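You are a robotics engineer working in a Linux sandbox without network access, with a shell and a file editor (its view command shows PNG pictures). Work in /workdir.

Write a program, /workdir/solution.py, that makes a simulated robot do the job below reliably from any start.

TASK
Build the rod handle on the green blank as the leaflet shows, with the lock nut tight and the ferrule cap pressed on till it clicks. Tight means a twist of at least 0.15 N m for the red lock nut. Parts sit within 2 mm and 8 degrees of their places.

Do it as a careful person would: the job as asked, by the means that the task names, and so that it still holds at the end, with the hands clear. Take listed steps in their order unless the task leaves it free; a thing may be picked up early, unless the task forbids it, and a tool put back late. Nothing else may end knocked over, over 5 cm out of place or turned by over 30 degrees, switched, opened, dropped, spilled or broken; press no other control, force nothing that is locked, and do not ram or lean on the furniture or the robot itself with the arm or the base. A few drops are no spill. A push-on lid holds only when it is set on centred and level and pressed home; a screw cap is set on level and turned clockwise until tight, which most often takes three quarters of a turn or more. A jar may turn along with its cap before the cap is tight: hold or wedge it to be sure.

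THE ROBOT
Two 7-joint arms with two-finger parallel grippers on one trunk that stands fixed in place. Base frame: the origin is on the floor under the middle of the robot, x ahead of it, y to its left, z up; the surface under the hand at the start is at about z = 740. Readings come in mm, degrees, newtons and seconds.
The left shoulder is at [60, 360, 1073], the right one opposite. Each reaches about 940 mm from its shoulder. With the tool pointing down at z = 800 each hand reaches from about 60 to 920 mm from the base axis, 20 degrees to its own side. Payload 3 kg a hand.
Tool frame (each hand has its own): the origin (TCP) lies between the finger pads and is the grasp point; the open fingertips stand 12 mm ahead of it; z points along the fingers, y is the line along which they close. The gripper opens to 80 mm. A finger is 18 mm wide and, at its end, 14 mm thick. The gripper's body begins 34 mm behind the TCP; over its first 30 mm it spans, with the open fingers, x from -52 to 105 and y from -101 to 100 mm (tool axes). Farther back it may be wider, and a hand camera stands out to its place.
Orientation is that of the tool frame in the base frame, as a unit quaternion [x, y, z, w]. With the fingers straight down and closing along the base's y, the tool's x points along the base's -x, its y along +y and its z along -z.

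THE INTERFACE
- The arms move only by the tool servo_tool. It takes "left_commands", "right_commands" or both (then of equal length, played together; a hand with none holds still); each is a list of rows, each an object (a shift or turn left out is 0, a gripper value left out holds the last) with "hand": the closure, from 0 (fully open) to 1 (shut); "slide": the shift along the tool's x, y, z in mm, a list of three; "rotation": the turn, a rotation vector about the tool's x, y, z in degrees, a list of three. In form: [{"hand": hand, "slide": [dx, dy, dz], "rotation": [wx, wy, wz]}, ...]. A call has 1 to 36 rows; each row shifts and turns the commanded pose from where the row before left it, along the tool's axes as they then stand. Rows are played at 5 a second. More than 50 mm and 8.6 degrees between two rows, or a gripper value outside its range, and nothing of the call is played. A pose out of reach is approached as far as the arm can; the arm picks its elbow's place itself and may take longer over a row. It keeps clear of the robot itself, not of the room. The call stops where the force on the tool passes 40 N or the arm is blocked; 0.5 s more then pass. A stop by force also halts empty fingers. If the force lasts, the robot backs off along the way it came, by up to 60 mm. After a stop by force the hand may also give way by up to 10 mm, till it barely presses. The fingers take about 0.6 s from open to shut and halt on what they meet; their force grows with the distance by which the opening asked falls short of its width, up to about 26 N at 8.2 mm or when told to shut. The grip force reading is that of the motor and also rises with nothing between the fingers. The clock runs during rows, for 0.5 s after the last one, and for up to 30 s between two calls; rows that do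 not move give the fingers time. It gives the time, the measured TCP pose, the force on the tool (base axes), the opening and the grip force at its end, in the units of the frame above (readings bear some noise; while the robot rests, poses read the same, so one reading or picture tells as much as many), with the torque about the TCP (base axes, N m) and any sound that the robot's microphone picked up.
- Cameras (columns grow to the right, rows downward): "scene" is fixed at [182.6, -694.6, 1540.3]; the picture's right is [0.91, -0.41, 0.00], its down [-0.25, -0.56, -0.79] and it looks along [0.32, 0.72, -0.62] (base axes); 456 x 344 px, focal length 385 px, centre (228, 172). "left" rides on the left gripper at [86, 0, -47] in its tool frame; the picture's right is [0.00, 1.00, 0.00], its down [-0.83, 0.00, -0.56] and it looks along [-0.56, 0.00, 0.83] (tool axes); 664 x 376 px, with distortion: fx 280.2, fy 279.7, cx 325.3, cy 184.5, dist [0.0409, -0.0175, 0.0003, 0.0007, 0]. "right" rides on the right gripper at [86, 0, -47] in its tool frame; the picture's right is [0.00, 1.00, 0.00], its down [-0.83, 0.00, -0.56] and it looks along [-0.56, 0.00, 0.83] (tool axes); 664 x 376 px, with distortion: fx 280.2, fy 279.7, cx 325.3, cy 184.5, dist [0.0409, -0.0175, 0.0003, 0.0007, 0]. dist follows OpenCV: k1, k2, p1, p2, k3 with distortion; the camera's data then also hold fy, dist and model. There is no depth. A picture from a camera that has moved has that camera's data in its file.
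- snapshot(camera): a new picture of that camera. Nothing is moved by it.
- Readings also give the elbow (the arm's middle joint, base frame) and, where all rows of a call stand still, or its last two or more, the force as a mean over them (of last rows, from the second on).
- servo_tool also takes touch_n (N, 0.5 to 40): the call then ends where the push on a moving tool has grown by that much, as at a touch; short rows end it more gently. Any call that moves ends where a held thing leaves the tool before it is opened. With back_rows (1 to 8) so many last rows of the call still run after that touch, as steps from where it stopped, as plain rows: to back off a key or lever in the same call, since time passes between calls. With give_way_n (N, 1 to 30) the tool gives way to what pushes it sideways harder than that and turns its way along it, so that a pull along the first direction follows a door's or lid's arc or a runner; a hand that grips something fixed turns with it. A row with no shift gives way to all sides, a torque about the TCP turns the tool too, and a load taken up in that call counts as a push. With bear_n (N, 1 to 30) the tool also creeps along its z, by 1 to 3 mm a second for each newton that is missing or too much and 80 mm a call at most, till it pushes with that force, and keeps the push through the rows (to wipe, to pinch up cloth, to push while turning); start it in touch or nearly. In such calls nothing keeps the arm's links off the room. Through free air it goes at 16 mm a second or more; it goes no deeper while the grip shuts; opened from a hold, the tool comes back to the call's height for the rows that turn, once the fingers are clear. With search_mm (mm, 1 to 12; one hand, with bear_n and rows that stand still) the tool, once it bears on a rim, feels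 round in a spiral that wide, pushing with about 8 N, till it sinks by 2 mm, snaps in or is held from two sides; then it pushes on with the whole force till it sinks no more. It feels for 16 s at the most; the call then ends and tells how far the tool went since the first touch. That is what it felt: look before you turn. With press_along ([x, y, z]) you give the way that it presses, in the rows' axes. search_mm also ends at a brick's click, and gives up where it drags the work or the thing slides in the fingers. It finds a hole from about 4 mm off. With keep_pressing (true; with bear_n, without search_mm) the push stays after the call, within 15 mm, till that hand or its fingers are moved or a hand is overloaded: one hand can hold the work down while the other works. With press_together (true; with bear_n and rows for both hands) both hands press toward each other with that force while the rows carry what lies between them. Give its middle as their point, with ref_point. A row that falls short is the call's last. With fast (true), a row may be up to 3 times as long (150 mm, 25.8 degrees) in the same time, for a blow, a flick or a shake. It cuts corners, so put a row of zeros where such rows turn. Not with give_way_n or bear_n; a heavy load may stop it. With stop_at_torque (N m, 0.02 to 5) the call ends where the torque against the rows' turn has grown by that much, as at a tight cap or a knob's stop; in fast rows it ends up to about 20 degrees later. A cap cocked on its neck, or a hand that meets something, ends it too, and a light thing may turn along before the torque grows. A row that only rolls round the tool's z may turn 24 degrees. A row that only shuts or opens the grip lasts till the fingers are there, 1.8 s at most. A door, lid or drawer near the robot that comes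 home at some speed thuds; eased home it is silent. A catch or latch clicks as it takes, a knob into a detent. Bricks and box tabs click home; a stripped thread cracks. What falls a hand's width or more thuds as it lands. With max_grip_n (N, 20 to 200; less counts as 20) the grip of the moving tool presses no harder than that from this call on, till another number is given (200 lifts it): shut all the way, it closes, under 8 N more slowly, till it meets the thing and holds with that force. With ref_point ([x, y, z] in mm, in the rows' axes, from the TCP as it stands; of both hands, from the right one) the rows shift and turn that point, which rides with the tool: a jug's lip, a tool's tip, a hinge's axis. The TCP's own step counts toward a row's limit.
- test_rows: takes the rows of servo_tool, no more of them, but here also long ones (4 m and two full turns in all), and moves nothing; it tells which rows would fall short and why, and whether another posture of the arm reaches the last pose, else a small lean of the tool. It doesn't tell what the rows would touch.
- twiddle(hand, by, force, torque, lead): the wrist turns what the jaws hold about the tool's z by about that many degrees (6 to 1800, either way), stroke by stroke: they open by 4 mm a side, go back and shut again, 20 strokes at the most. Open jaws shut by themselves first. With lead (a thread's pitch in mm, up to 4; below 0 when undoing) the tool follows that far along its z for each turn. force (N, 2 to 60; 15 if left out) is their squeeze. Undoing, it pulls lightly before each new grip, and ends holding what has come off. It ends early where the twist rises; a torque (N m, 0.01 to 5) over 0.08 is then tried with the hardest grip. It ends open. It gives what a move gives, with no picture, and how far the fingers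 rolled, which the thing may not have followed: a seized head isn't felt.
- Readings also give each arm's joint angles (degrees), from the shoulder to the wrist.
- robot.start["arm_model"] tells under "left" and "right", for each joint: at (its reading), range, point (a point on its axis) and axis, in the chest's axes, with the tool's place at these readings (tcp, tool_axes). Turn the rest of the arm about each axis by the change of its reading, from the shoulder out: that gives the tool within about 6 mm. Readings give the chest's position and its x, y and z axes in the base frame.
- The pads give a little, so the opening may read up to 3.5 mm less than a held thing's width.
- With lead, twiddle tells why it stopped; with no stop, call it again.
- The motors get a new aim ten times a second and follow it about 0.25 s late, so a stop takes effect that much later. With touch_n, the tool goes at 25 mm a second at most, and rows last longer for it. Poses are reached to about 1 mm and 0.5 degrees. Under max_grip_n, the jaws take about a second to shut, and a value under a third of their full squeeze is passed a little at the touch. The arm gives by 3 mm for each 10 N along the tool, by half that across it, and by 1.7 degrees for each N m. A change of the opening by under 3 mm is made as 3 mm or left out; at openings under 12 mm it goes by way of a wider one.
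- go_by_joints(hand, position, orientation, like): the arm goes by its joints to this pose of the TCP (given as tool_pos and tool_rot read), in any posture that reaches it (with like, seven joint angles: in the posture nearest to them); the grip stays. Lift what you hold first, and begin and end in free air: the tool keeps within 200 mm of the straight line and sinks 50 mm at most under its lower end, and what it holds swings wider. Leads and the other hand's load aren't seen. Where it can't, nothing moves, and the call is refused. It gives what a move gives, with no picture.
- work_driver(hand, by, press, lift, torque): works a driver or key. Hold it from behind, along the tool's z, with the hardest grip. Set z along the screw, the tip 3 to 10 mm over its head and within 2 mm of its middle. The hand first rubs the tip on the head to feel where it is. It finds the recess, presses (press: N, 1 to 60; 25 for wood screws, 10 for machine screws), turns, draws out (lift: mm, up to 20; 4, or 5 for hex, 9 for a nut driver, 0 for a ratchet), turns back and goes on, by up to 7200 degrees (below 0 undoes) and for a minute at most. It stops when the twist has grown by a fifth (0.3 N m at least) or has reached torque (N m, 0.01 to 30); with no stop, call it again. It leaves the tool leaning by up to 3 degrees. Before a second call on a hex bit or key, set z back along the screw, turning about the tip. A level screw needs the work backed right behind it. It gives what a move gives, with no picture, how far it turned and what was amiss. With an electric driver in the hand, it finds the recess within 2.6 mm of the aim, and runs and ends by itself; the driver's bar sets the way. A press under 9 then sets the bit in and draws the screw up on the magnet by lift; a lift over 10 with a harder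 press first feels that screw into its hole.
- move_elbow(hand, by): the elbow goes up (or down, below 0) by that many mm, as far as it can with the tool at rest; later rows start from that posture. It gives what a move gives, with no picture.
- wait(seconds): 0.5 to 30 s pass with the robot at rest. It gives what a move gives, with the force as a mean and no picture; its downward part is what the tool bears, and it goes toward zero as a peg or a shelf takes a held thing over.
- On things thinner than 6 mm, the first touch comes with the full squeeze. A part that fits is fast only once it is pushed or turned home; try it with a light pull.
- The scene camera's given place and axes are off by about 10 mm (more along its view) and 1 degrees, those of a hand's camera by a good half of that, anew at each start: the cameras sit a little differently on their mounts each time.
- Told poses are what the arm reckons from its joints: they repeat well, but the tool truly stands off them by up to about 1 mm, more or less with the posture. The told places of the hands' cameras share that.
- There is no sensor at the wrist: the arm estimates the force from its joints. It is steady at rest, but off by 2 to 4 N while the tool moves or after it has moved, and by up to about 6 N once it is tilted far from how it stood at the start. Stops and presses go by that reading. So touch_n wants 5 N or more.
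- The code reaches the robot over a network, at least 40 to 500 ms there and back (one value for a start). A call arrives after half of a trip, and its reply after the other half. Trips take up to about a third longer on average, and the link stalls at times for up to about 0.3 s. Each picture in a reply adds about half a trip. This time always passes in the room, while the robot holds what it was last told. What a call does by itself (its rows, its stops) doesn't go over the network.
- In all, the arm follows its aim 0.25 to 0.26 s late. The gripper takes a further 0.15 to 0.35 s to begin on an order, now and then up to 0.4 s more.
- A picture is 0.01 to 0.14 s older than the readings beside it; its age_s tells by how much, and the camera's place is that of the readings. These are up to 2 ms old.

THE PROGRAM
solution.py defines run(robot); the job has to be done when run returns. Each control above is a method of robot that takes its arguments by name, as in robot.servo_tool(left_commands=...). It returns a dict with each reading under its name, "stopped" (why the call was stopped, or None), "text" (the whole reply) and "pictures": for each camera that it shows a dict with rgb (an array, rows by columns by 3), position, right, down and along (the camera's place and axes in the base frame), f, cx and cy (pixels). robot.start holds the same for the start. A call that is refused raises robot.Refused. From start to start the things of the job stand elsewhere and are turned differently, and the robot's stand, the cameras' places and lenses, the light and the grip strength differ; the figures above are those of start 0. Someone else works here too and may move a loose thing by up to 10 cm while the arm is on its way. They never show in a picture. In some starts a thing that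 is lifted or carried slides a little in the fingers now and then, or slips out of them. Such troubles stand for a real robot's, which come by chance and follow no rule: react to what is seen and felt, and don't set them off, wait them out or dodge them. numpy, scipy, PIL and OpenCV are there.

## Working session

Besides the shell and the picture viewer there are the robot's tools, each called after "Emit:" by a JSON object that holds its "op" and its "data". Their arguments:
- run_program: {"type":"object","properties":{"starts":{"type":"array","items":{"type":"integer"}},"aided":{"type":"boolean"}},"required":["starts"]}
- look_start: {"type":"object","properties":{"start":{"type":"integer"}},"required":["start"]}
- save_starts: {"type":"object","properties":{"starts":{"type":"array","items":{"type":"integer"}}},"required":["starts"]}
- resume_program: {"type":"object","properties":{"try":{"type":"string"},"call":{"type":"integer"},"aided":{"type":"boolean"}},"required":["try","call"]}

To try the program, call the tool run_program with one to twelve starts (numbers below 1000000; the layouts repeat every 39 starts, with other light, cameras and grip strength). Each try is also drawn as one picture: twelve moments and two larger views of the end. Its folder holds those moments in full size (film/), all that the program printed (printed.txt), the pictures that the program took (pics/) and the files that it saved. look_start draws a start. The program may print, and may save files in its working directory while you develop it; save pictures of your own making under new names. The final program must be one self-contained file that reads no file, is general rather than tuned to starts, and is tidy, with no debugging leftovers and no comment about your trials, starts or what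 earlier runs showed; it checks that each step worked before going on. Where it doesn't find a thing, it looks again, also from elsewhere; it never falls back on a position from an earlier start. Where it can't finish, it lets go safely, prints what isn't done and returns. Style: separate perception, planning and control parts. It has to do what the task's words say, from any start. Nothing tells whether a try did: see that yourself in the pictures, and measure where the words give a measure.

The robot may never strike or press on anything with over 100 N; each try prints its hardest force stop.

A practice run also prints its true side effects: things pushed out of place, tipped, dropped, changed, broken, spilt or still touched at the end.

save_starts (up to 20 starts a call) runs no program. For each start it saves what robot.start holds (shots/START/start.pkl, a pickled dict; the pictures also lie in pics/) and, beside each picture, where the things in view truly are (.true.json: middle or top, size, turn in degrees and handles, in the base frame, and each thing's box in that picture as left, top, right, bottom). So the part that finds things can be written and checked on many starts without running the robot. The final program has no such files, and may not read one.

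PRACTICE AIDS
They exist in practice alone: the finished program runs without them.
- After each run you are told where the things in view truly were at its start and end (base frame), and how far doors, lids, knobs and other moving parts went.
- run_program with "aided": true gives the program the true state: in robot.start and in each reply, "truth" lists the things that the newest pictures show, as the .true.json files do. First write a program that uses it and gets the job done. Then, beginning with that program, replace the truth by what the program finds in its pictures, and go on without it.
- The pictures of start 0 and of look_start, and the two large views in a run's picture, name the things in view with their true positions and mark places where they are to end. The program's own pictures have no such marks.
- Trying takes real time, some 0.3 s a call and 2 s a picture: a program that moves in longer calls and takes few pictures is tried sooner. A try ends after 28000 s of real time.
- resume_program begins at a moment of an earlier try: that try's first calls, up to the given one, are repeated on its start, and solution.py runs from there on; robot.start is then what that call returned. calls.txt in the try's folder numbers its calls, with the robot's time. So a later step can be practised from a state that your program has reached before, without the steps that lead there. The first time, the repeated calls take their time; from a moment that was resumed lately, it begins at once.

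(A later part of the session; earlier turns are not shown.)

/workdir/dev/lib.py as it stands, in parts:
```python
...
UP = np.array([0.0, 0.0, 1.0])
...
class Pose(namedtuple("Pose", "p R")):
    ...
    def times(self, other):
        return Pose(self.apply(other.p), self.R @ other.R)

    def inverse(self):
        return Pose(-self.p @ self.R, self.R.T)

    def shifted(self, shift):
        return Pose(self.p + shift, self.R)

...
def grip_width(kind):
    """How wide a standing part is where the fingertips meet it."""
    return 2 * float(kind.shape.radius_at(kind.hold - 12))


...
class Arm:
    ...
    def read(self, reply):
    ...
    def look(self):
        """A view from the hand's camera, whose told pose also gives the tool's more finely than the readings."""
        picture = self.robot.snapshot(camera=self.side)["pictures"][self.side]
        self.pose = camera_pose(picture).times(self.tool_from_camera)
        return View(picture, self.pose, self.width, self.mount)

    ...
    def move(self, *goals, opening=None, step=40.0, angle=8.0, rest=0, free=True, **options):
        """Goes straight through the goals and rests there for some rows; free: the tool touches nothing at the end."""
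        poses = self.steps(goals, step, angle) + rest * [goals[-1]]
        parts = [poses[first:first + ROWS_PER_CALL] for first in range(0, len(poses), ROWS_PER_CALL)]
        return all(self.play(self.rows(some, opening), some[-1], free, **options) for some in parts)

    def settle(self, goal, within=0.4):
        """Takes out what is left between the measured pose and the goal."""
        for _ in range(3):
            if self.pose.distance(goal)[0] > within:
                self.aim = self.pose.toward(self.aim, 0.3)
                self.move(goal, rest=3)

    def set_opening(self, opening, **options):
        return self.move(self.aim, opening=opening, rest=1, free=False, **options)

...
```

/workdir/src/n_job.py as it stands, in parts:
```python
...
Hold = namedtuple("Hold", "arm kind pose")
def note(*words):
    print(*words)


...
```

```bash
cd /workdir && cat src/i_room.py src/j_routes.py src/k_plans.py src/m_arm.py
```

```text
# ======================================================================================
# Planning: what is in the way
# ======================================================================================

BACKDROP_LEAN, BACKDROP_HEIGHT = np.radians(30), 270.0
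FINGER_MARGIN, HAND_MARGIN, LINK_MARGIN, ARM_MARGIN = 1.5, 3.0, 8.0, 20.0
Column = namedtuple("Column", "place radius height")


def prism_distance(side, top):
    """The distance from an upright prism, given the distances from its side and from its top."""
    return np.where((side > 0) & (top > 0), np.hypot(side, top), np.maximum(side, top))


def column_round(part):
    shape = part.kind.shape
    rims = part.pose.apply(np.vstack([circle(radius, z, 12) for z, radius in shape.profile]))
    middle = part.pose.apply(shape.height / 2 * UP)
    return Column(middle, np.linalg.norm((rims - middle)[:, :2], axis=1).max(), rims[:, 2].max() - TABLE_Z)


class Room:
    """The blank's foot, the height built on it, the loose parts and the backdrop."""

    def __init__(self, foot, backdrop):
        self.foot, self.built, self.parts = foot, CHUCK_HEIGHT, []
        self.backdrop = MAP_STEP * cv2.distanceTransform((~backdrop).astype(np.uint8), cv2.DIST_L2, 5)

    @property
    def tip(self):
        return self.foot.apply(BLANK_HEIGHT * UP)

    def part_columns(self, but=None):
        return [column_round(part) for part in self.parts if part is not but]

    def columns(self, but=None):
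        fixture = [(24.0, CHUCK_HEIGHT), (BUTT.shape.radius, min(self.built, 130)), (GRIP.shape.radius, self.built),
                   (BLANK_RADIUS, BLANK_HEIGHT)]
        return [Column(self.foot.p, *size) for size in fixture] + self.part_columns(but)

    def distance(self, points, columns):
        """How far points are from the plate, the backdrop and the columns."""
        x, y, height = np.moveaxis((points - TABLE_Z * UP).astype(np.float32), -1, 0)
        outside = np.abs(self.foot.local(points)[..., :2]) - PLATE.half
        gap = prism_distance(prism_distance(outside[..., 0], outside[..., 1]), height - PLATE.height)
        row = np.clip((x - np.tan(BACKDROP_LEAN) * height - MAP_X[0]) / MAP_STEP + 0.5, 0, len(MAP_X) - 1).astype(int)
        column = np.clip((y - MAP_Y[0]) / MAP_STEP + 0.5, 0, len(MAP_Y) - 1).astype(int)
        gap = np.minimum(gap, prism_distance(np.cos(BACKDROP_LEAN) * self.backdrop[row, column] - 2, height - BACKDROP_HEIGHT))
        for place, radius, top in columns:
            if height.min() < top + 100:
                gap = np.minimum(gap, prism_distance(np.hypot(x - place[0], y - place[1]) - radius, height - top))
        return gap

    def leeway(self, centres, radii, columns):
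        """For each set of balls, how far it keeps from things; below 0 where it meets the table."""
        over_table = (centres[..., 2] - radii).min(axis=-1) - TABLE_Z
        gap = (self.distance(centres, columns) - radii).min(axis=-1)
        return np.where(over_table < 0, over_table, gap)

    def hand_leeway(self, p, R, opening, columns):
        return np.minimum(self.leeway(carried(finger_points(opening), p, R), FINGER_MARGIN, columns),
                          self.leeway(carried(HAND_BALLS[:, :3], p, R), HAND_BALLS[:, 3] + HAND_MARGIN, columns))

    def arm_leeway(self, posture, other, columns):
        """How far the links keep from things, and the hand and links from the other arm's balls."""
        links = link_balls(posture)
        centres = np.concatenate([carried(HAND_BALLS[:, :3], posture.p, posture.R), links.centres], axis=1)
        apart = cdist(centres.reshape(-1, 3), other.centres).reshape(len(centres), -1, len(other.radii)) - other.radii
        apart = (apart.min(axis=2) - np.r_[HAND_BALLS[:, 3], links.radii]).min(axis=1)
        return np.minimum(apart - ARM_MARGIN, self.leeway(links.centres, links.radii + LINK_MARGIN, columns))
# ======================================================================================
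# Planning: ways down to the work
# ======================================================================================

SWIVELS, WIDE_SWIVELS = (0.0, -35.0, 35.0), (0.0, -35.0, 35.0, -70.0, 70.0, -105.0, 105.0)
LEAST_SLACK, ROUTES_KEPT = 4.0, 40
TRAVEL_CLEARANCE = 66.0  # a move by joints may sink by 50 mm

Way = namedtuple("Way", "poses cost")
Way.__doc__ = "The tool's poses at a piece of work, from the first to the deepest, and how little they are liked."
Route = namedtuple("Route", "arm joints descent work opening cost deepest")
Route.__doc__ = "The joints high in free air, the poses from there down to the work, those of the work, and its joints."


def shortage(value, plenty):
    return np.clip(1 - value / plenty, 0, 1) ** 2


def poses_between(first, second, step=35.0, angle=15.0):
    """Steps from many poses to as many others, the latter included."""
    turns = Rotation.from_matrix(first.R.transpose(0, 2, 1) @ second.R).as_rotvec()
    count = max(np.linalg.norm(second.p - first.p, axis=1).max() / step, np.degrees(np.linalg.norm(turns, axis=1).max()) / angle)
    return [Pose(first.p + share * (second.p - first.p), first.R @ Rotation.from_rotvec(share * turns).as_matrix())
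            for share in np.linspace(0, 1, int(count) + 2)[1:]]


def plan_routes(arm, other, room, columns, ways, opening, hang=0.0, swivels=SWIVELS):
    """The arm's routes to those of the ways that it can go, cheapest first.

    other: the other arm's balls; hang: how far a held part reaches below the TCP.
    """
    chain = arm.chain
    work = [Pose(*map(np.array, zip(*poses))) for poses in zip(*(way.poses for way in ways))]
    p, R = work[0]
    lowest = np.minimum((carried(HAND_BALLS[:, :3], p, R)[..., 2] - HAND_BALLS[:, 3]).min(axis=1), p[:, 2] - max(hang, 15))
    rise = np.maximum(room.tip[2] + TRAVEL_CLEARANCE - lowest, 0)[:, None] * UP
    stretch = np.maximum(chain.stretch(*work[-1]), EASY_STRETCH)
    descent = [Pose(chain.drawn_in(p + rise, R), R), Pose(chain.drawn_in(p + 0.7 * rise, R, stretch), R)]
    outward = work[::-1] + descent[::-1]
    path = outward[:1] + [pose for pair in zip(outward, outward[1:]) for pose in poses_between(*pair)]

    index, hand_gap = np.arange(len(ways)), np.full(len(ways), np.inf)
    for p, R in path:
        hand_gap[index] = np.minimum(hand_gap[index], room.hand_leeway(p[index], R[index], opening, columns))
        index = index[hand_gap[index] >= 0]
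        if not len(index):
            return []
    swivel, index = np.tile(swivels, len(index)), np.repeat(index, len(swivels))
    deepest = joints = chain.solve(path[0].p[index], path[0].R[index], swivel)[0]
    slack = arm_gap = np.full(len(index), np.inf)
    for p, R in path:
        before = joints
        joints, miss = chain.follow(joints, p[index], R[index])
        slack = np.minimum(slack, chain.slack(joints))
        arm_gap = np.minimum(arm_gap, room.arm_leeway(chain.forward(joints), other, columns))
        good = (miss < 1) & (slack >= LEAST_SLACK) & (arm_gap >= 0) & (np.abs(joints - before).max(axis=1) < 35)
        index, swivel, deepest, joints, slack, arm_gap = (v[good] for v in (index, swivel, deepest, joints, slack, arm_gap))
        if not len(index):
            return []
    costs = (np.array([ways[i].cost for i in index]) + 6 * shortage(hand_gap[index], 15) + 5 * shortage(arm_gap, 30)
             + 3 * shortage(slack, 25) + np.abs(swivel) / 70 + np.abs(joints - arm.joints).max(axis=1) / 150)
    return [Route(arm, joints[k], [Pose(pose.p[index[k]], pose.R[index[k]]) for pose in descent], ways[index[k]].poses,
                  opening, costs[k], deepest[k]) for k in np.argsort(costs)[:ROUTES_KEPT]]
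# ======================================================================================
# Planning: grips, threading, the two-handed hold for the nut, and pressing the cap
# ======================================================================================

YAWS, FINE_YAWS = np.arange(0.0, 360.0, 15.0), np.arange(0.0, 360.0, 5.0)
Search = namedtuple("Search", "yaws tilts swivels spare cost")
SEARCHES = (Search(YAWS, range(-24, 25, 8), SWIVELS, 14.0, 0.0),
            Search(FINE_YAWS, range(-48, 49, 8), WIDE_SWIVELS, 14.0, 0.0),
            Search(FINE_YAWS, range(-48, 49, 8), WIDE_SWIVELS, 7.0, 2.0))
EASY_COST = 4.0
CAP_DEPTH = 11.0
LOOK_HEIGHT, TIP_GAP, THREAD_DEPTH, STAND_OFF = 60.0, 24.0, 25.0, 45.0


def grip_width(kind):
    """How wide a standing part is where the fingertips meet it."""
    return 2 * float(kind.shape.radius_at(kind.hold - 12))


def grip_pose(kind, place, yaw, tilt):
    """The tool's pose for taking a part that stands at the place, with the fingertips clear of the table."""
    lean = np.radians(abs(tilt))
    height = max(kind.hold, 12 * np.cos(lean) + 9 * np.sin(lean) + 2.4)
    return Pose(np.array([place[0], place[1], TABLE_Z + height]), tool_axes(yaw, tilt))


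def tilt_cost(kind, tilt):
    return abs(tilt) / 8 * (1.5 if kind.shape.height < 10 else 0.8)


def plan_grips(arm, other, room, part, search):
    """Routes that end with the open fingers on both sides of a standing part, cheapest first."""
    grips = [(grip_pose(part.kind, part.pose.p, yaw, tilt), tilt) for tilt in search.tilts for yaw in search.yaws]
    ways = [Way([grip.shifted(LOOK_HEIGHT * UP), grip], search.cost + tilt_cost(part.kind, tilt)) for grip, tilt in grips]
    return plan_routes(arm, other, room, room.columns(part), ways, grip_width(part.kind) + search.spare,
                       part.kind.hold, search.swivels)


def thread_depth(room, kind, held):
    """How far below the blank's tip the foot of a held part is taken before it is let go."""
    if kind.shape.blind:
        return CAP_DEPTH - 2
    return min(held.local(np.zeros(3))[2] + THREAD_DEPTH, BLANK_HEIGHT - room.built - 2)


def plan_threading(arm, other, room, kind, held):
    """Routes that bring a held part upright over the blank's tip and down on to it, cheapest first."""
    ways = []
    for yaw in YAWS:
        over = standing(*room.tip + TIP_GAP * UP, yaw).times(held.inverse())
        ways.append(Way([over, over.shifted(-(TIP_GAP + thread_depth(room, kind, held)) * UP)], 0.0))
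    return plan_routes(arm, other, room, room.columns(), ways, grip_width(kind) + 12, held.local(np.zeros(3))[2])


def side_poses(room, height, heading, tilt, sweep=0.0):
    """A nearly level hand that comes in on the blank at that height, and then goes clockwise round it."""
    place = room.foot.apply(height * UP)
    poses = [Pose(place, tool_axes(heading - angle, tilt)) for angle in np.unique([0.0, sweep])]
    return [poses[0].shifted(-STAND_OFF * unit(poses[0].R[:, 2] * [1, 1, 0]))] + poses


def plan_nut_hold(arms, parked, room, seat_height, nut_height):
    """The routes of a hand that holds the reel seat and of one that turns the nut, or None."""
    pairs, columns = [], room.part_columns()
    headings = np.arange(-150.0, 151.0, 10.0)
    for (holder, turner), balls in zip((arms, arms[::-1]), parked[::-1]):
        holds = [Way(side_poses(room, seat_height, heading, tilt), cost)
                 for heading in headings for tilt, cost in ((-80, 0.0), (-72, 1.0))]
        turns = [Way(side_poses(room, nut_height, heading, tilt, sweep), cost + (60 - sweep) / 8)
                 for heading in headings for tilt, cost in ((-80, 0.0), (-72, 0.5)) for sweep in (60.0, 40.0)]
        tried = []
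        for hold in plan_routes(holder, balls, room, columns, holds, 44.0):
            if len(tried) < 5 and all(hold.work[-1].distance(pose)[1] > 15 for pose in tried):
                tried.append(hold.work[-1])
                routes = plan_routes(turner, holder.chain.balls(hold.deepest), room, columns, turns, 42.0)
                pairs += [(hold, route) for route in routes[:1]]
    return min(pairs, key=lambda pair: pair[0].cost + pair[1].cost, default=None)


def plan_pressing(arm, other, room, top):
    """Routes that set the shut fingertips on the point, cheapest first."""
    ways = []
    for tilt in (0, -8, 8, -16, 16):
        for yaw in YAWS:
            R = tool_axes(yaw, tilt)
            touch = Pose(top - 12 * R[:, 2], R)
            ways.append(Way([touch.shifted(20 * UP), touch.shifted(9 * UP)], abs(tilt) / 2))
    return plan_routes(arm, other, room, room.part_columns(), ways, 0.0)
# ======================================================================================
# Control: one arm
# ======================================================================================

FULL_OPENING = 80.0
ROWS_PER_CALL = 36


class Mishap(Exception):
    """A step did not work out."""


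class Arm:
    """One arm: its newest readings, the pose it was last told, its camera and its moves."""

    def __init__(self, robot, side):
        self.robot, self.side = robot, side
        start = robot.start
        chest = Pose(np.array(start["chest position"], float), np.array(start["chest axes"], float).T)
        self.chain = Chain(start["arm_model"][side], chest)
        self.read(start)
        self.aim, self.mount = self.pose, AS_TOLD
        self.tool_from_camera = camera_pose(start["pictures"][side]).inverse().times(self.pose)
        self.way_out = []

    def read(self, reply):
        def value(name):
            return np.array(reply[f"{self.side}_{name}"], float)

        self.reply = reply
        self.pose = Pose(value("tool_pos"), Rotation.from_quat(value("tool_rot")).as_matrix())
        self.joints, self.force, self.torque = value("joint angles"), value("ft_force"), value("torque")
        self.width = float(value("width"))

    def look(self):
        """A view from the hand's camera, whose told pose also gives the tool's more finely than the readings."""
        picture = self.robot.snapshot(camera=self.side)["pictures"][self.side]
        self.pose = camera_pose(picture).times(self.tool_from_camera)
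        return View(picture, self.pose, self.width, self.mount)

    def steps(self, goals, step, angle):
        """The poses, one for each row, on the straight ways from the aim through the goals."""
        poses, last = [], self.aim
        for goal in goals:
            shift, turned = last.distance(goal)
            count = max(1, int(np.ceil(max(shift / step, turned / angle))))
            poses += [last.toward(goal, (i + 1) / count) for i in range(count)]
            last = goal
        return poses

    def rows(self, poses, opening=None):
        rows = []
        for last, pose in zip([self.aim] + poses, poses):
            rows.append({"slide": last.local(pose.p).tolist(), "rotation": turn_vector(last.R.T @ pose.R).tolist()})
            if opening is not None:
                rows[-1]["hand"] = float(np.clip(1 - opening / FULL_OPENING, 0, 1))
        return rows

    def arrive(self, reply, goal, free):
        """Takes in a reply and says whether the rows were played to their end."""
        self.read(reply)
        shift, turned = self.pose.distance(goal)
        done = not reply["stopped"] and shift < (4 if free else 15) and turned < 3
        if not done:
            self.aim = self.pose
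        else:
            self.aim = goal.toward(self.pose, 0.4) if free else goal
        return done

    def play(self, rows, goal, free=True, **options):
        return self.arrive(self.robot.servo_tool(**{f"{self.side}_commands": rows}, **options), goal, free)

    def move(self, *goals, opening=None, step=40.0, angle=8.0, rest=0, free=True, **options):
        """Goes straight through the goals and rests there for some rows; free: the tool touches nothing at the end."""
        poses = self.steps(goals, step, angle) + rest * [goals[-1]]
        parts = [poses[first:first + ROWS_PER_CALL] for first in range(0, len(poses), ROWS_PER_CALL)]
        return all(self.play(self.rows(some, opening), some[-1], free, **options) for some in parts)

    def settle(self, goal, within=0.4):
        """Takes out what is left between the measured pose and the goal."""
        for _ in range(3):
            if self.pose.distance(goal)[0] > within:
                self.aim = self.pose.toward(self.aim, 0.3)
                self.move(goal, rest=3)

    def set_opening(self, opening, **options):
        return self.move(self.aim, opening=opening, rest=1, free=False, **options)

    def go_by_joints(self, goal, like):
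        try:
            reply = self.robot.go_by_joints(hand=self.side, position=goal.p.tolist(), like=list(map(float, like)),
                                            orientation=Rotation.from_matrix(goal.R).as_quat().tolist())
        except self.robot.Refused:
            return False
        done = self.arrive(reply, goal, True)
        self.aim = self.pose
        return done

    def enter(self, route, opening=None):
        """Goes by the route to the first pose of its work."""
        self.leave()
        if not self.go_by_joints(route.descent[0], route.joints) or np.abs(self.joints - route.joints).max() > 20:
            return False
        self.way_out = route.descent[::-1]
        if not self.move(*route.descent[1:], route.work[0], opening=opening, rest=4):
            self.way_out = [pose for pose in self.way_out if pose.p[2] > self.pose.p[2] - 5]
            return False
        return True

    def leave(self):
        """Goes back up the way by which it came down."""
        way, self.way_out = self.way_out, []
        if way and not self.move(*way):
            self.way_out = [pose for pose in way if pose.p[2] > self.pose.p[2] - 5]
            raise Mishap(f"the {self.side} arm was stopped on its way up: {self.reply['stopped']}")


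def move_together(arms, goals, opening=None):
    """Takes both arms straight to their goals in the same rows, and rests them there."""
    count = max(len(arm.steps([goal], 40.0, 8.0)) for arm, goal in zip(arms, goals))
    shares = np.minimum(np.arange(1, count + 4) / count, 1)
    commands = {f"{arm.side}_commands": arm.rows([arm.aim.toward(goal, share) for share in shares], opening)
                for arm, goal in zip(arms, goals)}
    reply = arms[0].robot.servo_tool(**commands)
    return all([arm.arrive(reply, goal, True) for arm, goal in zip(arms, goals)])
```

```bash
cd /workdir && cat src/n_job.py dev/main_spy.py dev/w_full.py dev/w_x.py dev/util.py dev/build.py
```

```text
# ======================================================================================
# Control: the job
# ======================================================================================

PARK = {"left": Pose(np.array([400.0, 480, 1150]), FINGERS_DOWN), "right": Pose(np.array([400.0, -480, 1150]), FINGERS_DOWN)}
Station = namedtuple("Station", "x y z yaw tilt opening")
SURVEYS = ((Station(470, 190, 1075, 0, 22, 80), Station(720, 190, 1075, 0, 22, 20)),
           (Station(430, 380, 1100, 20, 15, 20), Station(690, 400, 1075, -15, 25, 80)),
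           (Station(520, 140, 1130, -30, 10, 20), Station(740, 150, 1060, 25, 30, 80)))
GRIP_FORCE = 20.0
Hold = namedtuple("Hold", "arm kind pose")


def note(*words):
    print(*words)


class Job:
    def __init__(self, robot):
        self.arms = [Arm(robot, side) for side in ("left", "right")]
        self.to_do = list(LEAFLET_ORDER)
        self.room, self.feet = None, {}

    def other(self, arm):
        return self.arms[arm is self.arms[0]]

    def park_joints(self, arm):
        pose = PARK[arm.side]
        return arm.chain.solve(pose.p[None], pose.R[None], np.zeros(1))[0][0]

    def parked_balls(self, arm):
        return arm.chain.balls(self.park_joints(arm))

    def park(self, arm):
        arm.leave()
        if np.abs(arm.joints - self.park_joints(arm)).max() > 15 or arm.pose.distance(PARK[arm.side])[0] > 20:
            if not arm.go_by_joints(PARK[arm.side], self.park_joints(arm)):
                raise Mishap(f"the {arm.side} arm could not be parked")

    def enter(self, routes, opening=None):
        """Takes the first of the routes that the arm does go, with the other arm out of the way."""
        for route in routes[:4]:
            self.park(self.other(route.arm))
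            if route.arm.enter(route, opening):
                return route
            note("route failed", route.arm.reply["stopped"], route.arm.joints, route.joints)
            if route.arm.reply["stopped"]:
                break
        raise Mishap("no way to the work was found")

    # ---- looking round

    def survey(self, stations):
        """Views of the table from both hands, arm by arm."""
        views = {arm.side: [] for arm in self.arms}
        for x, y, z, yaw, tilt, opening in stations:
            move_together(self.arms, [Pose(np.array([x, s * y, z], float), tool_axes(s * yaw, tilt)) for s in (1, -1)], opening)
            for arm in self.arms:
                views[arm.side].append(arm.look())
        move_together(self.arms, [PARK[arm.side] for arm in self.arms], FULL_OPENING)
        return views

    def calibrate(self, arm, views, plate):
        """Looks down on the blank from three sides, and fits the camera's mount and the blank's foot."""
        over = plate.p * [1, 1, 0] + (TABLE_Z + BLANK_HEIGHT + 40) * UP
        over = arm.chain.drawn_in(over[None], FINGERS_DOWN[None], EASY_STRETCH + 8)[0]
        poses = [Pose(over, tool_axes(arm.chain.bearing(over) + yaw)) for yaw in (-70, 0, 70)]
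        for pose in poses:
            arm.move(*([pose.shifted(30 * UP)] if pose is poses[0] else []), pose, rest=4)
            views.append(arm.look())
        arm.way_out = [poses[-1].toward(PARK[arm.side], 0.2).shifted(25 * UP)]
        self.park(arm)
        arm.mount, self.feet[arm.side], support = calibrate(views, plate)
        note(arm.side, arm.mount.p, self.feet[arm.side].p, support.mean(axis=0))

    def set_up(self):
        views = self.survey(SURVEYS[0])
        plate, score = max((find_plate(view) for view in sum(views.values(), [])), key=lambda found: found[1])
        for arm in self.arms:
            self.calibrate(arm, views[arm.side], plate)
        foot = self.feet["left"].toward(self.feet["right"], 0.5)
        views = [view for some in views.values() for view in some[:2]]
        self.room = Room(foot, find_backdrop(views, foot))
        self.take_stock(views)

    def take_stock(self, views):
        for view in views:
            cover_fixture(view, self.room.foot, self.room.built)
        parts = [part for part in find_parts(views, list(dict.fromkeys(self.to_do))) if part.score > PART_SCORE]
        self.room.parts = parts
        note("parts", len(parts), "of", len(self.to_do), [kind.name for kind in set(self.to_do) if sum(p.kind is kind for p in parts) != self.to_do.count(kind)])

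    def look_round(self, stations):
        for arm in self.arms:
            self.park(arm)
        self.take_stock(sum(self.survey(stations).values(), []))

    # ---- taking a part

    def choose_grips(self, kind):
        """Pairs of a part of that kind and the routes to it, the easiest first."""
        choices = []
        for search in SEARCHES:
            for arm in self.arms:
                other = self.parked_balls(self.other(arm))
                for part in self.room.parts:
                    if part.kind is kind:
                        choices += [(route, part) for route in plan_grips(arm, other, self.room, part, search)]
            choices.sort(key=lambda choice: choice[0].cost)
            while choices:
                route, part = choices[0]
                held = route.work[-1].inverse().times(part.pose)
                if plan_threading(route.arm, self.parked_balls(self.other(route.arm)), self.room, kind, held):
                    break
                choices = [c for c in choices if c[0].arm is not route.arm or abs(c[0].work[-1].R[2, 2] - route.work[-1].R[2, 2]) > 1e-3]
            if choices and choices[0][0].cost < EASY_COST:
                break
        return choices

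    def pick_up(self, kind):
        choices = self.choose_grips(kind)
        if not choices:
            raise Mishap(f"no {kind.name} was found within reach")
        route, part = choices[0]
        arm = route.arm
        self.enter([route], route.opening)
        seen = measure_part([arm.look()], kind, part.pose, (8.0, 4.0, 2.5, 1.5))
        note(kind.name, arm.side, "cost %.1f" % route.cost, "seen", seen.pose.p - part.pose.p, "%.2f" % seen.score)
        self.room.parts = [other for other in self.room.parts if other is not part]
        if seen.score < 0.2:
            raise Mishap(f"the {kind.name} was no longer there")
        over, grip = (pose.shifted(seen.pose.p - part.pose.p) for pose in route.work)
        arm.way_out.insert(0, over)
        arm.move(grip.shifted((kind.shape.height - kind.hold + 20) * UP), step=20.0)
        if not arm.move(grip, step=5.0, rest=2, touch_n=10) and arm.pose.distance(grip)[0] > 3:
            raise Mishap(f"the fingers met something on their way to the {kind.name}")
        arm.set_opening(0.0, max_grip_n=GRIP_FORCE)
        note("   grip", arm.pose.p - grip.p, arm.width)
        if not -4.5 < arm.width - grip_width(kind) < 2:
            arm.set_opening(route.opening)
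            raise Mishap(f"the fingers did not close on the {kind.name}")
        return Hold(arm, kind, grip.inverse().times(seen.pose))

    # ---- putting it on

    def thread(self, hold):
        arm, kind, held = hold
        arm.leave()
        self.enter(plan_threading(arm, self.parked_balls(self.other(arm)), self.room, kind, held))
        view = arm.look()
        fitted, support = measure_held(view, kind, held)
        foot, blank = measure_blank(view, self.feet[arm.side], max(self.room.built + 15, 150))
        note("   held", fitted.p - held.p, turn_vector(fitted.R @ held.R.T)[1].round(1), "%.2f" % support, "blank", foot.p - self.feet[arm.side].p, "%.2f" % blank)
        tip = foot.apply(BLANK_HEIGHT * UP)
        if support > 0.3 and np.linalg.norm(fitted.p - held.p) > 7:
            held = fitted
        R = axes_along((arm.aim.R @ held.R)[:, 2]).T @ arm.aim.R
        over = Pose(tip + 3 * UP - R @ held.p, R)
        arm.move(over, step=10.0, rest=3)
        arm.settle(over)
        depth = thread_depth(self.room, kind, held)
        ok = arm.move(over.shifted(-11 * UP), step=2.0, free=False, touch_n=8)
        if not ok:
            note("   touch at", arm.pose.p - over.p, arm.force, arm.reply["stopped"])
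            arm.move(arm.aim, rest=2, free=False, bear_n=10, search_mm=4, press_along=arm.aim.R[2].dot(-np.eye(3)).tolist())
            note("   search", arm.pose.p - over.p, arm.reply["stopped"], arm.reply["text"][:300])
            arm.aim = arm.pose
        ok = arm.move(over.shifted(-(3 + depth) * UP), step=5.0, rest=2, free=False, touch_n=10)
        note("   down", ok, arm.pose.p - over.p, arm.force, arm.width)
        arm.set_opening(grip_width(kind) + 12)
        note("   heard", arm.reply.get("heard"))
        arm.move(arm.aim.shifted(0.01 * UP), rest=3)
        arm.look()
        arm.way_out.insert(0, over.shifted(TIP_GAP * UP))

    def tighten_nut(self):
        seat = self.room.built - SEAT.rise - HOOD.rise - NUT.rise
        pair = plan_nut_hold(self.arms, [self.parked_balls(arm) for arm in self.arms], self.room, seat + 10.5, seat + 64)
        hold, turning = pair
        holder, turner = hold.arm, turning.arm
        self.park(holder)
        self.enter([hold], hold.opening)
        holder.look()
        holder.move(hold.work[1], step=10.0, rest=2)
        holder.way_out.insert(0, hold.work[0])
        if not turner.enter(turning, turning.opening):
            raise Mishap("the hand could not get to the nut")
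        turner.look()
        _, start, end = turning.work
        turner.move(start, step=10.0, rest=2)
        turner.way_out.insert(0, turning.work[0])
        holder.set_opening(0.0, max_grip_n=200)
        note("holder", holder.side, holder.width, holder.force)
        for stroke in range(24):
            if stroke % 4 == 0:
                turner.look()
            rows = [{"hand": 1.0}, {}] + turner.rows(turner.steps([end], 40.0, 4.0) + 2 * [end])
            ok = turner.play(rows, end, free=False, max_grip_n=24)
            holder.read(turner.reply)
            note(stroke, ok, turner.width, turner.torque[2], holder.torque[2], turner.force, turner.reply.get("heard"))
            rows = [{"hand": 1 - turning.opening / FULL_OPENING}] + turner.rows(turner.steps([start], 40.0, 8.0) + [start])
            turner.play(rows, start)
        turner.look()
        holder.set_opening(hold.opening)
        self.park(turner)
        holder.leave()

    def press_cap(self, arm):
        top = self.feet[arm.side].apply((BLANK_HEIGHT + 7) * UP)
        arm.leave()
        route = self.enter(plan_pressing(arm, self.parked_balls(self.other(arm)), self.room, top), 0.0)
        arm.look()
        arm.move(route.work[1].shifted(-6 * UP), step=5.0)
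        arm.way_out.insert(0, route.work[0])
        for force in (14, 22, 30):
            arm.move(arm.aim, rest=10, free=False, bear_n=force, press_along=arm.aim.R[2].dot(-np.eye(3)).tolist())
            note("press", force, arm.pose.p, arm.force, arm.reply.get("heard"), arm.reply["stopped"])
            arm.aim = arm.pose
            if arm.reply.get("heard"):
                break
        arm.move(route.work[0], rest=3)
        arm.look()

    def build(self):
        while self.to_do:
            kind = self.to_do[0]
            for attempt in range(4):
                try:
                    hold = self.pick_up(kind)
                    self.thread(hold)
                    break
                except Mishap as mishap:
                    note("MISHAP", mishap)
                    for arm in self.arms:
                        arm.leave()
                    self.look_round(SURVEYS[attempt % len(SURVEYS)])
            else:
                return
            self.to_do.pop(0)
            self.room.built += kind.rise
            if kind is NUT:
                self.tighten_nut()
            if kind is CAP:
                self.press_cap(hold.arm)
def run(robot):
    import pickle,sys,traceback,time
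    np.set_printoptions(precision=1,suppress=True,linewidth=200)
    log=[]; shots=[]; lines=[]
    global note
    def note(*w): lines.append(f'[{len(log)}] '+' '.join(str(x) for x in w))
    saved=pickle.load(open(RESUME,'rb')) if globals().get('RESUME') else None
    class Spy:
        start=saved['start'] if saved else robot.start; Refused=robot.Refused
        def __getattr__(s,n):
            def f(**k):
                r=getattr(robot,n)(**k)
                if n=='snapshot': s.pic=r['pictures'][k['camera']]
                log.append((n,k,{a:b for a,b in r.items() if a not in('pictures',)}))
                return r
            return f
    spy=Spy(); job=Job(spy); look=Arm.look
    if saved:
        r=robot.wait(seconds=0.5)
        for a in job.arms: a.read(r); a.aim=a.pose; a.mount=Pose(*saved['mounts'][a.side]); job.feet[a.side]=Pose(*saved['feet'][a.side])
    job.saved=saved
    def spied(arm):
        v=look(arm); f=sys._getframe(1)
        loc={k:(tuple(x) if isinstance(x,Pose) else x.name if isinstance(x,Kind) else (x.kind.name,tuple(x.pose)) if isinstance(x,Part) else None) for k,x in f.f_locals.items() if isinstance(x,(Pose,Kind,Part))}
        shots.append(dict(call=len(log),tag=f.f_code.co_name,line=f.f_lineno,side=arm.side,pic=spy.pic,tool=tuple(v.tool),width=arm.width,mount=tuple(arm.mount),todo=len(job.to_do),built=job.room.built if job.room else 0,loc=loc))
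        return v
    Arm.look=spied
    t=time.process_time()
    try:
        work(job)
    except Exception:
        note(traceback.format_exc())
    print('left',len(job.to_do),'calls',len(log),'pics',len(shots),'cpu',round(time.process_time()-t),[l[:150] for l in lines if 'MISHAP' in l or 'Traceback' in l or 'touch' in l or 'failed' in l])
    open('notes.txt','w').write('\n'.join(lines)+'\n')
    pickle.dump(dict(start=dict(spy.start),shots=shots,log=log,feet={k:tuple(v) for k,v in job.feet.items()},mounts={a.side:tuple(a.mount) for a in job.arms}),open('spy.pkl','wb'))
def restore(job,done):
    foot=job.feet['left'].toward(job.feet['right'],0.5)
    vs=[View(s['pic'],Pose(*s['tool']),s['width'],Pose(*job.saved['mounts'][s['side']])) for s in job.saved['shots'][:4]]
    job.room=Room(foot,find_backdrop(vs,foot))
    for k in LEAFLET_ORDER[:done]: job.room.built+=k.rise
    job.to_do=list(LEAFLET_ORDER[done:])
def work(job):
    job.set_up(); job.build()
    for arm in job.arms: job.park(arm)
RESUME='/workdir/runs/016_start0/spy.pkl'
def work(job):
    restore(job,12)
    job.look_round(SURVEYS[0]); job.build()
    for arm in job.arms: job.park(arm)
    arm=job.arms[1]; R=tool_axes(80,-56); cam=Pose(np.zeros(3),R).times(arm.tool_from_camera.inverse()).times(arm.mount)
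    d=unit(cam.R[:,2]*[1,1,0])
    poses=[Pose(job.room.foot.p+h*UP-112*d-cam.p,R) for h in (268,240,215,185,155,128,90,45)]
    r=plan_routes(arm,job.parked_balls(job.arms[0]),job.room,job.room.columns(),[Way([poses[0],poses[-1]],0)],80.)
    job.enter(r,80.)
    for p in poses:
        arm.move(p,rest=6); arm.look()
    job.park(arm)
import sys,pickle,glob,json,time
sys.path.insert(0,'/workdir/dev')
from lib import *
from mont import mont
np.set_printoptions(precision=2,suppress=True,linewidth=200)
def toolpose(r,side): return Pose(np.array(r[side+'_tool_pos'],float),Rotation.from_quat(r[side+'_tool_rot']).as_matrix())
def mkview(side,r,pic,mount=AS_TOLD):
    v=View(pic,toolpose(r,side),r[side+'_width'],mount); v.side=side; v.rgb=pic['rgb']; return v
def truth(start):
    d={}
    T=json.load(open(f'/workdir/shots/{start%39}/pics/000_scene.true.json'))['things']
    return T
def draw(view,items,k=3,pad=15,box=None):
    """items: (shape,pose,colour)"""
    P=[view.project(pose.apply(seen_outline(view,sh,pose)[0])) for sh,pose,c in items]
    allp=np.vstack(P)
    if box is None:
        if len(allp)==0: return np.zeros((10,10,3),np.uint8)
        x0,y0=np.maximum(allp.min(0)-pad,0).astype(int); x1,y1=np.minimum(allp.max(0)+pad,view.size).astype(int)
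    else: x0,y0,x1,y1=box
    im=cv2.resize(np.ascontiguousarray(view.rgb[y0:y1,x0:x1,::-1]),None,fx=k,fy=k,interpolation=cv2.INTER_CUBIC)
    for p,(sh,pose,c) in zip(P,items):
        for u in p: cv2.circle(im,tuple(np.round(((u-[x0,y0]+0.5)*k-0.5)*16).astype(int)),12,c,-1,cv2.LINE_AA,4)
    return im
def mkviews(items,mount=AS_TOLD):
    """items: (side,reply,pic) of one side; uses a constant camera-in-tool"""
    vs=[mkview(*i,mount) for i in items]
    L=[v.tool.inverse().times(v.told) for v in vs]
    C=Pose(np.mean([l.p for l in L],0),Rotation.from_matrix([l.R for l in L]).mean().as_matrix())
    for v in vs: v.tool=v.told.times(C.inverse())
    return vs
NAMES={'rubber butt ring':'butt','pale cork ring':'pale','dark cork ring':'dark','gold trim ring':'trim','reel seat':'seat','sliding hood':'hood','tapered fore grip':'grip','winding check':'check','red lock nut':'nut','yellow ferrule cap':'cap'}
def calibrated(run,s):
    st,shots,log=pickle.load(open(f'/workdir/runs/0{run}_start{s}/survey.pkl','rb')); C=pickle.load(open('/workdir/dev/cal.pkl','rb')); out=[]
    for sd in('left','right'):
        vs=mkviews([(side,r,pic) for tag,side,r,pic in shots if side==sd],C[s,sd][0]); out.append(vs)
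    return out,C[s,'left'][1],st
def true_parts(s):
    T={}
    for cam in('scene','left','right'):
        for t in json.load(open(f'/workdir/shots/{s%39}/pics/000_{cam}.true.json'))['things']:
            if t['name'] in NAMES: T[tuple(t['centre'])]=NAMES[t['name']]
    return [(k,np.array(c[:2])) for c,k in T.items()]
CALRUNS=((13,0),(13,1),(14,2),(14,3),(14,4),(14,5),(14,8),(14,11))
KN=dict(zip('butt pale dark trim seat hood nut grip check cap'.split(),KINDS)); NK={v.name:k for k,v in KN.items()}
def report(parts,T,tag=''):
    ok=[];bad=[];left=list(T)
    for p in parts:
        m=[t for t in left if t[0]==NK[p.kind.name] and np.linalg.norm(t[1]-p.pose.p[:2])<7]
        if m: left=[t for t in left if t is not m[0]]; ok.append((round(p.score,2),m[0][0],round(float(np.linalg.norm(m[0][1]-p.pose.p[:2])),1)))
        else: bad.append((round(p.score,2),NK[p.kind.name],*map(int,p.pose.p[:2])))
    print(tag,'low',sorted(ok)[:3],'maxerr',max([o[2] for o in ok]+[0]),'false',bad[:4],'MISSED' if left else '',left or '')
class FakeArm:
    def __init__(s,st,side):
        chest=Pose(np.array(st["chest position"],float),np.array(st["chest axes"],float).T)
        s.side=side; s.chain=Chain(st['arm_model'][side],chest)
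        p=np.array([[400,480 if side=='left' else -480,1150.]]); s.joints=s.chain.solve(p,tool_axes(0)[None],np.zeros(1))[0][0]
def layout(s):
    st=pickle.load(open(f'/workdir/shots/{s}/start.pkl','rb'))
    foot,bd=pickle.load(open('/workdir/dev/layouts.pkl','rb'))[s]
    vs=[mkview(sd,st,st['pictures'][sd]) for sd in('left','right')]
    plate,score=max((find_plate(v) for v in vs),key=lambda r:r[1])
    if score>0.45: foot=Pose(plate.p*[1,1,0]+740*UP,plate.R)
    room=Room(foot,bd); room.parts=[Part(KN[k],standing(*c,740),1) for k,c in true_parts(s)]
    return room,[FakeArm(st,'left'),FakeArm(st,'right')]
def yawtilt(R):
    z=R[:,2]; yaw=np.degrees(np.arctan2(-R[0,1],R[1,1])); return round(yaw),round(np.degrees(np.arctan2(-(z@turn([0,0,yaw])[:,0]),-z[2])))
def load(run):
    d=glob.glob(f'/workdir/runs/{run:03d}_start*' if isinstance(run,int) else run)[0]
    D=pickle.load(open(d+'/spy.pkl','rb')); D['dir']=d
    return D
def shotview(D,s):
    v=View(s['pic'],Pose(*s['tool']),s['width'],Pose(*D['mounts'][s['side']])); v.side=s['side']; v.rgb=s['pic']['rgb']; return v
BYNAME={k.name:k for k in KINDS}
def track(D,name,a,b):
    last=None
    for i in range(a,min(b,len(D['log']))):
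        n,k,r=D['log'][i]
        T=[(t['centre'],t['tilt']) for t in r.get('truth',[]) if name in t['name']]
        if T!=last or r.get('stopped') or r.get('heard'): print(i+1,n,r.get('time_s'),T,(r.get('stopped') or '')[:90],r.get('heard') or '')
        last=T
import glob,sys
parts=sorted(glob.glob('/workdir/src/[a-y]_*.py'))
main=sys.argv[1:] 
txt='\n\n'.join(open(p).read().rstrip('\n')+'\n' for p in parts)
open('/workdir/dev/lib.py','w').write(txt)
if main and main[0]=='lib': sys.exit()
for m in main: txt+='\n\n'+open(m).read()
open('/workdir/solution.py','w').write(txt)
print(len(txt.splitlines()),'lines')
```

```bash
cd /workdir && python3 - <<'E'
s=open('src/n_job.py').read()
s=s.replace("""        arm.move(grip.shifted((kind.shape.height - kind.hold + 20) * UP), step=20.0)
""","""        arm.move(grip.shifted((kind.shape.height - kind.hold + 24) * UP), step=20.0, rest=3)
        arm.look()
""")
s=s.replace("""        note("   grip", arm.pose.p - grip.p, arm.width)
""","""        arm.look()
        note("   grip", arm.pose.p - grip.p, arm.width)
""")
s=s.replace("return Hold(arm, kind, grip.inverse().times(seen.pose))","return Hold(arm, kind, arm.pose.inverse().times(seen.pose))")
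s=s.replace("""        arm.settle(over)
""","""        arm.settle(over)
        arm.look()
""")
s=s.replace("""        arm.set_opening(grip_width(kind) + 12)
""","""        arm.look()
        arm.set_opening(grip_width(kind) + 12)
""")
open('src/n_job.py','w').write(s)
E
python3 dev/build.py dev/main_spy.py dev/w_full.py
```

```text
1471 lines
```

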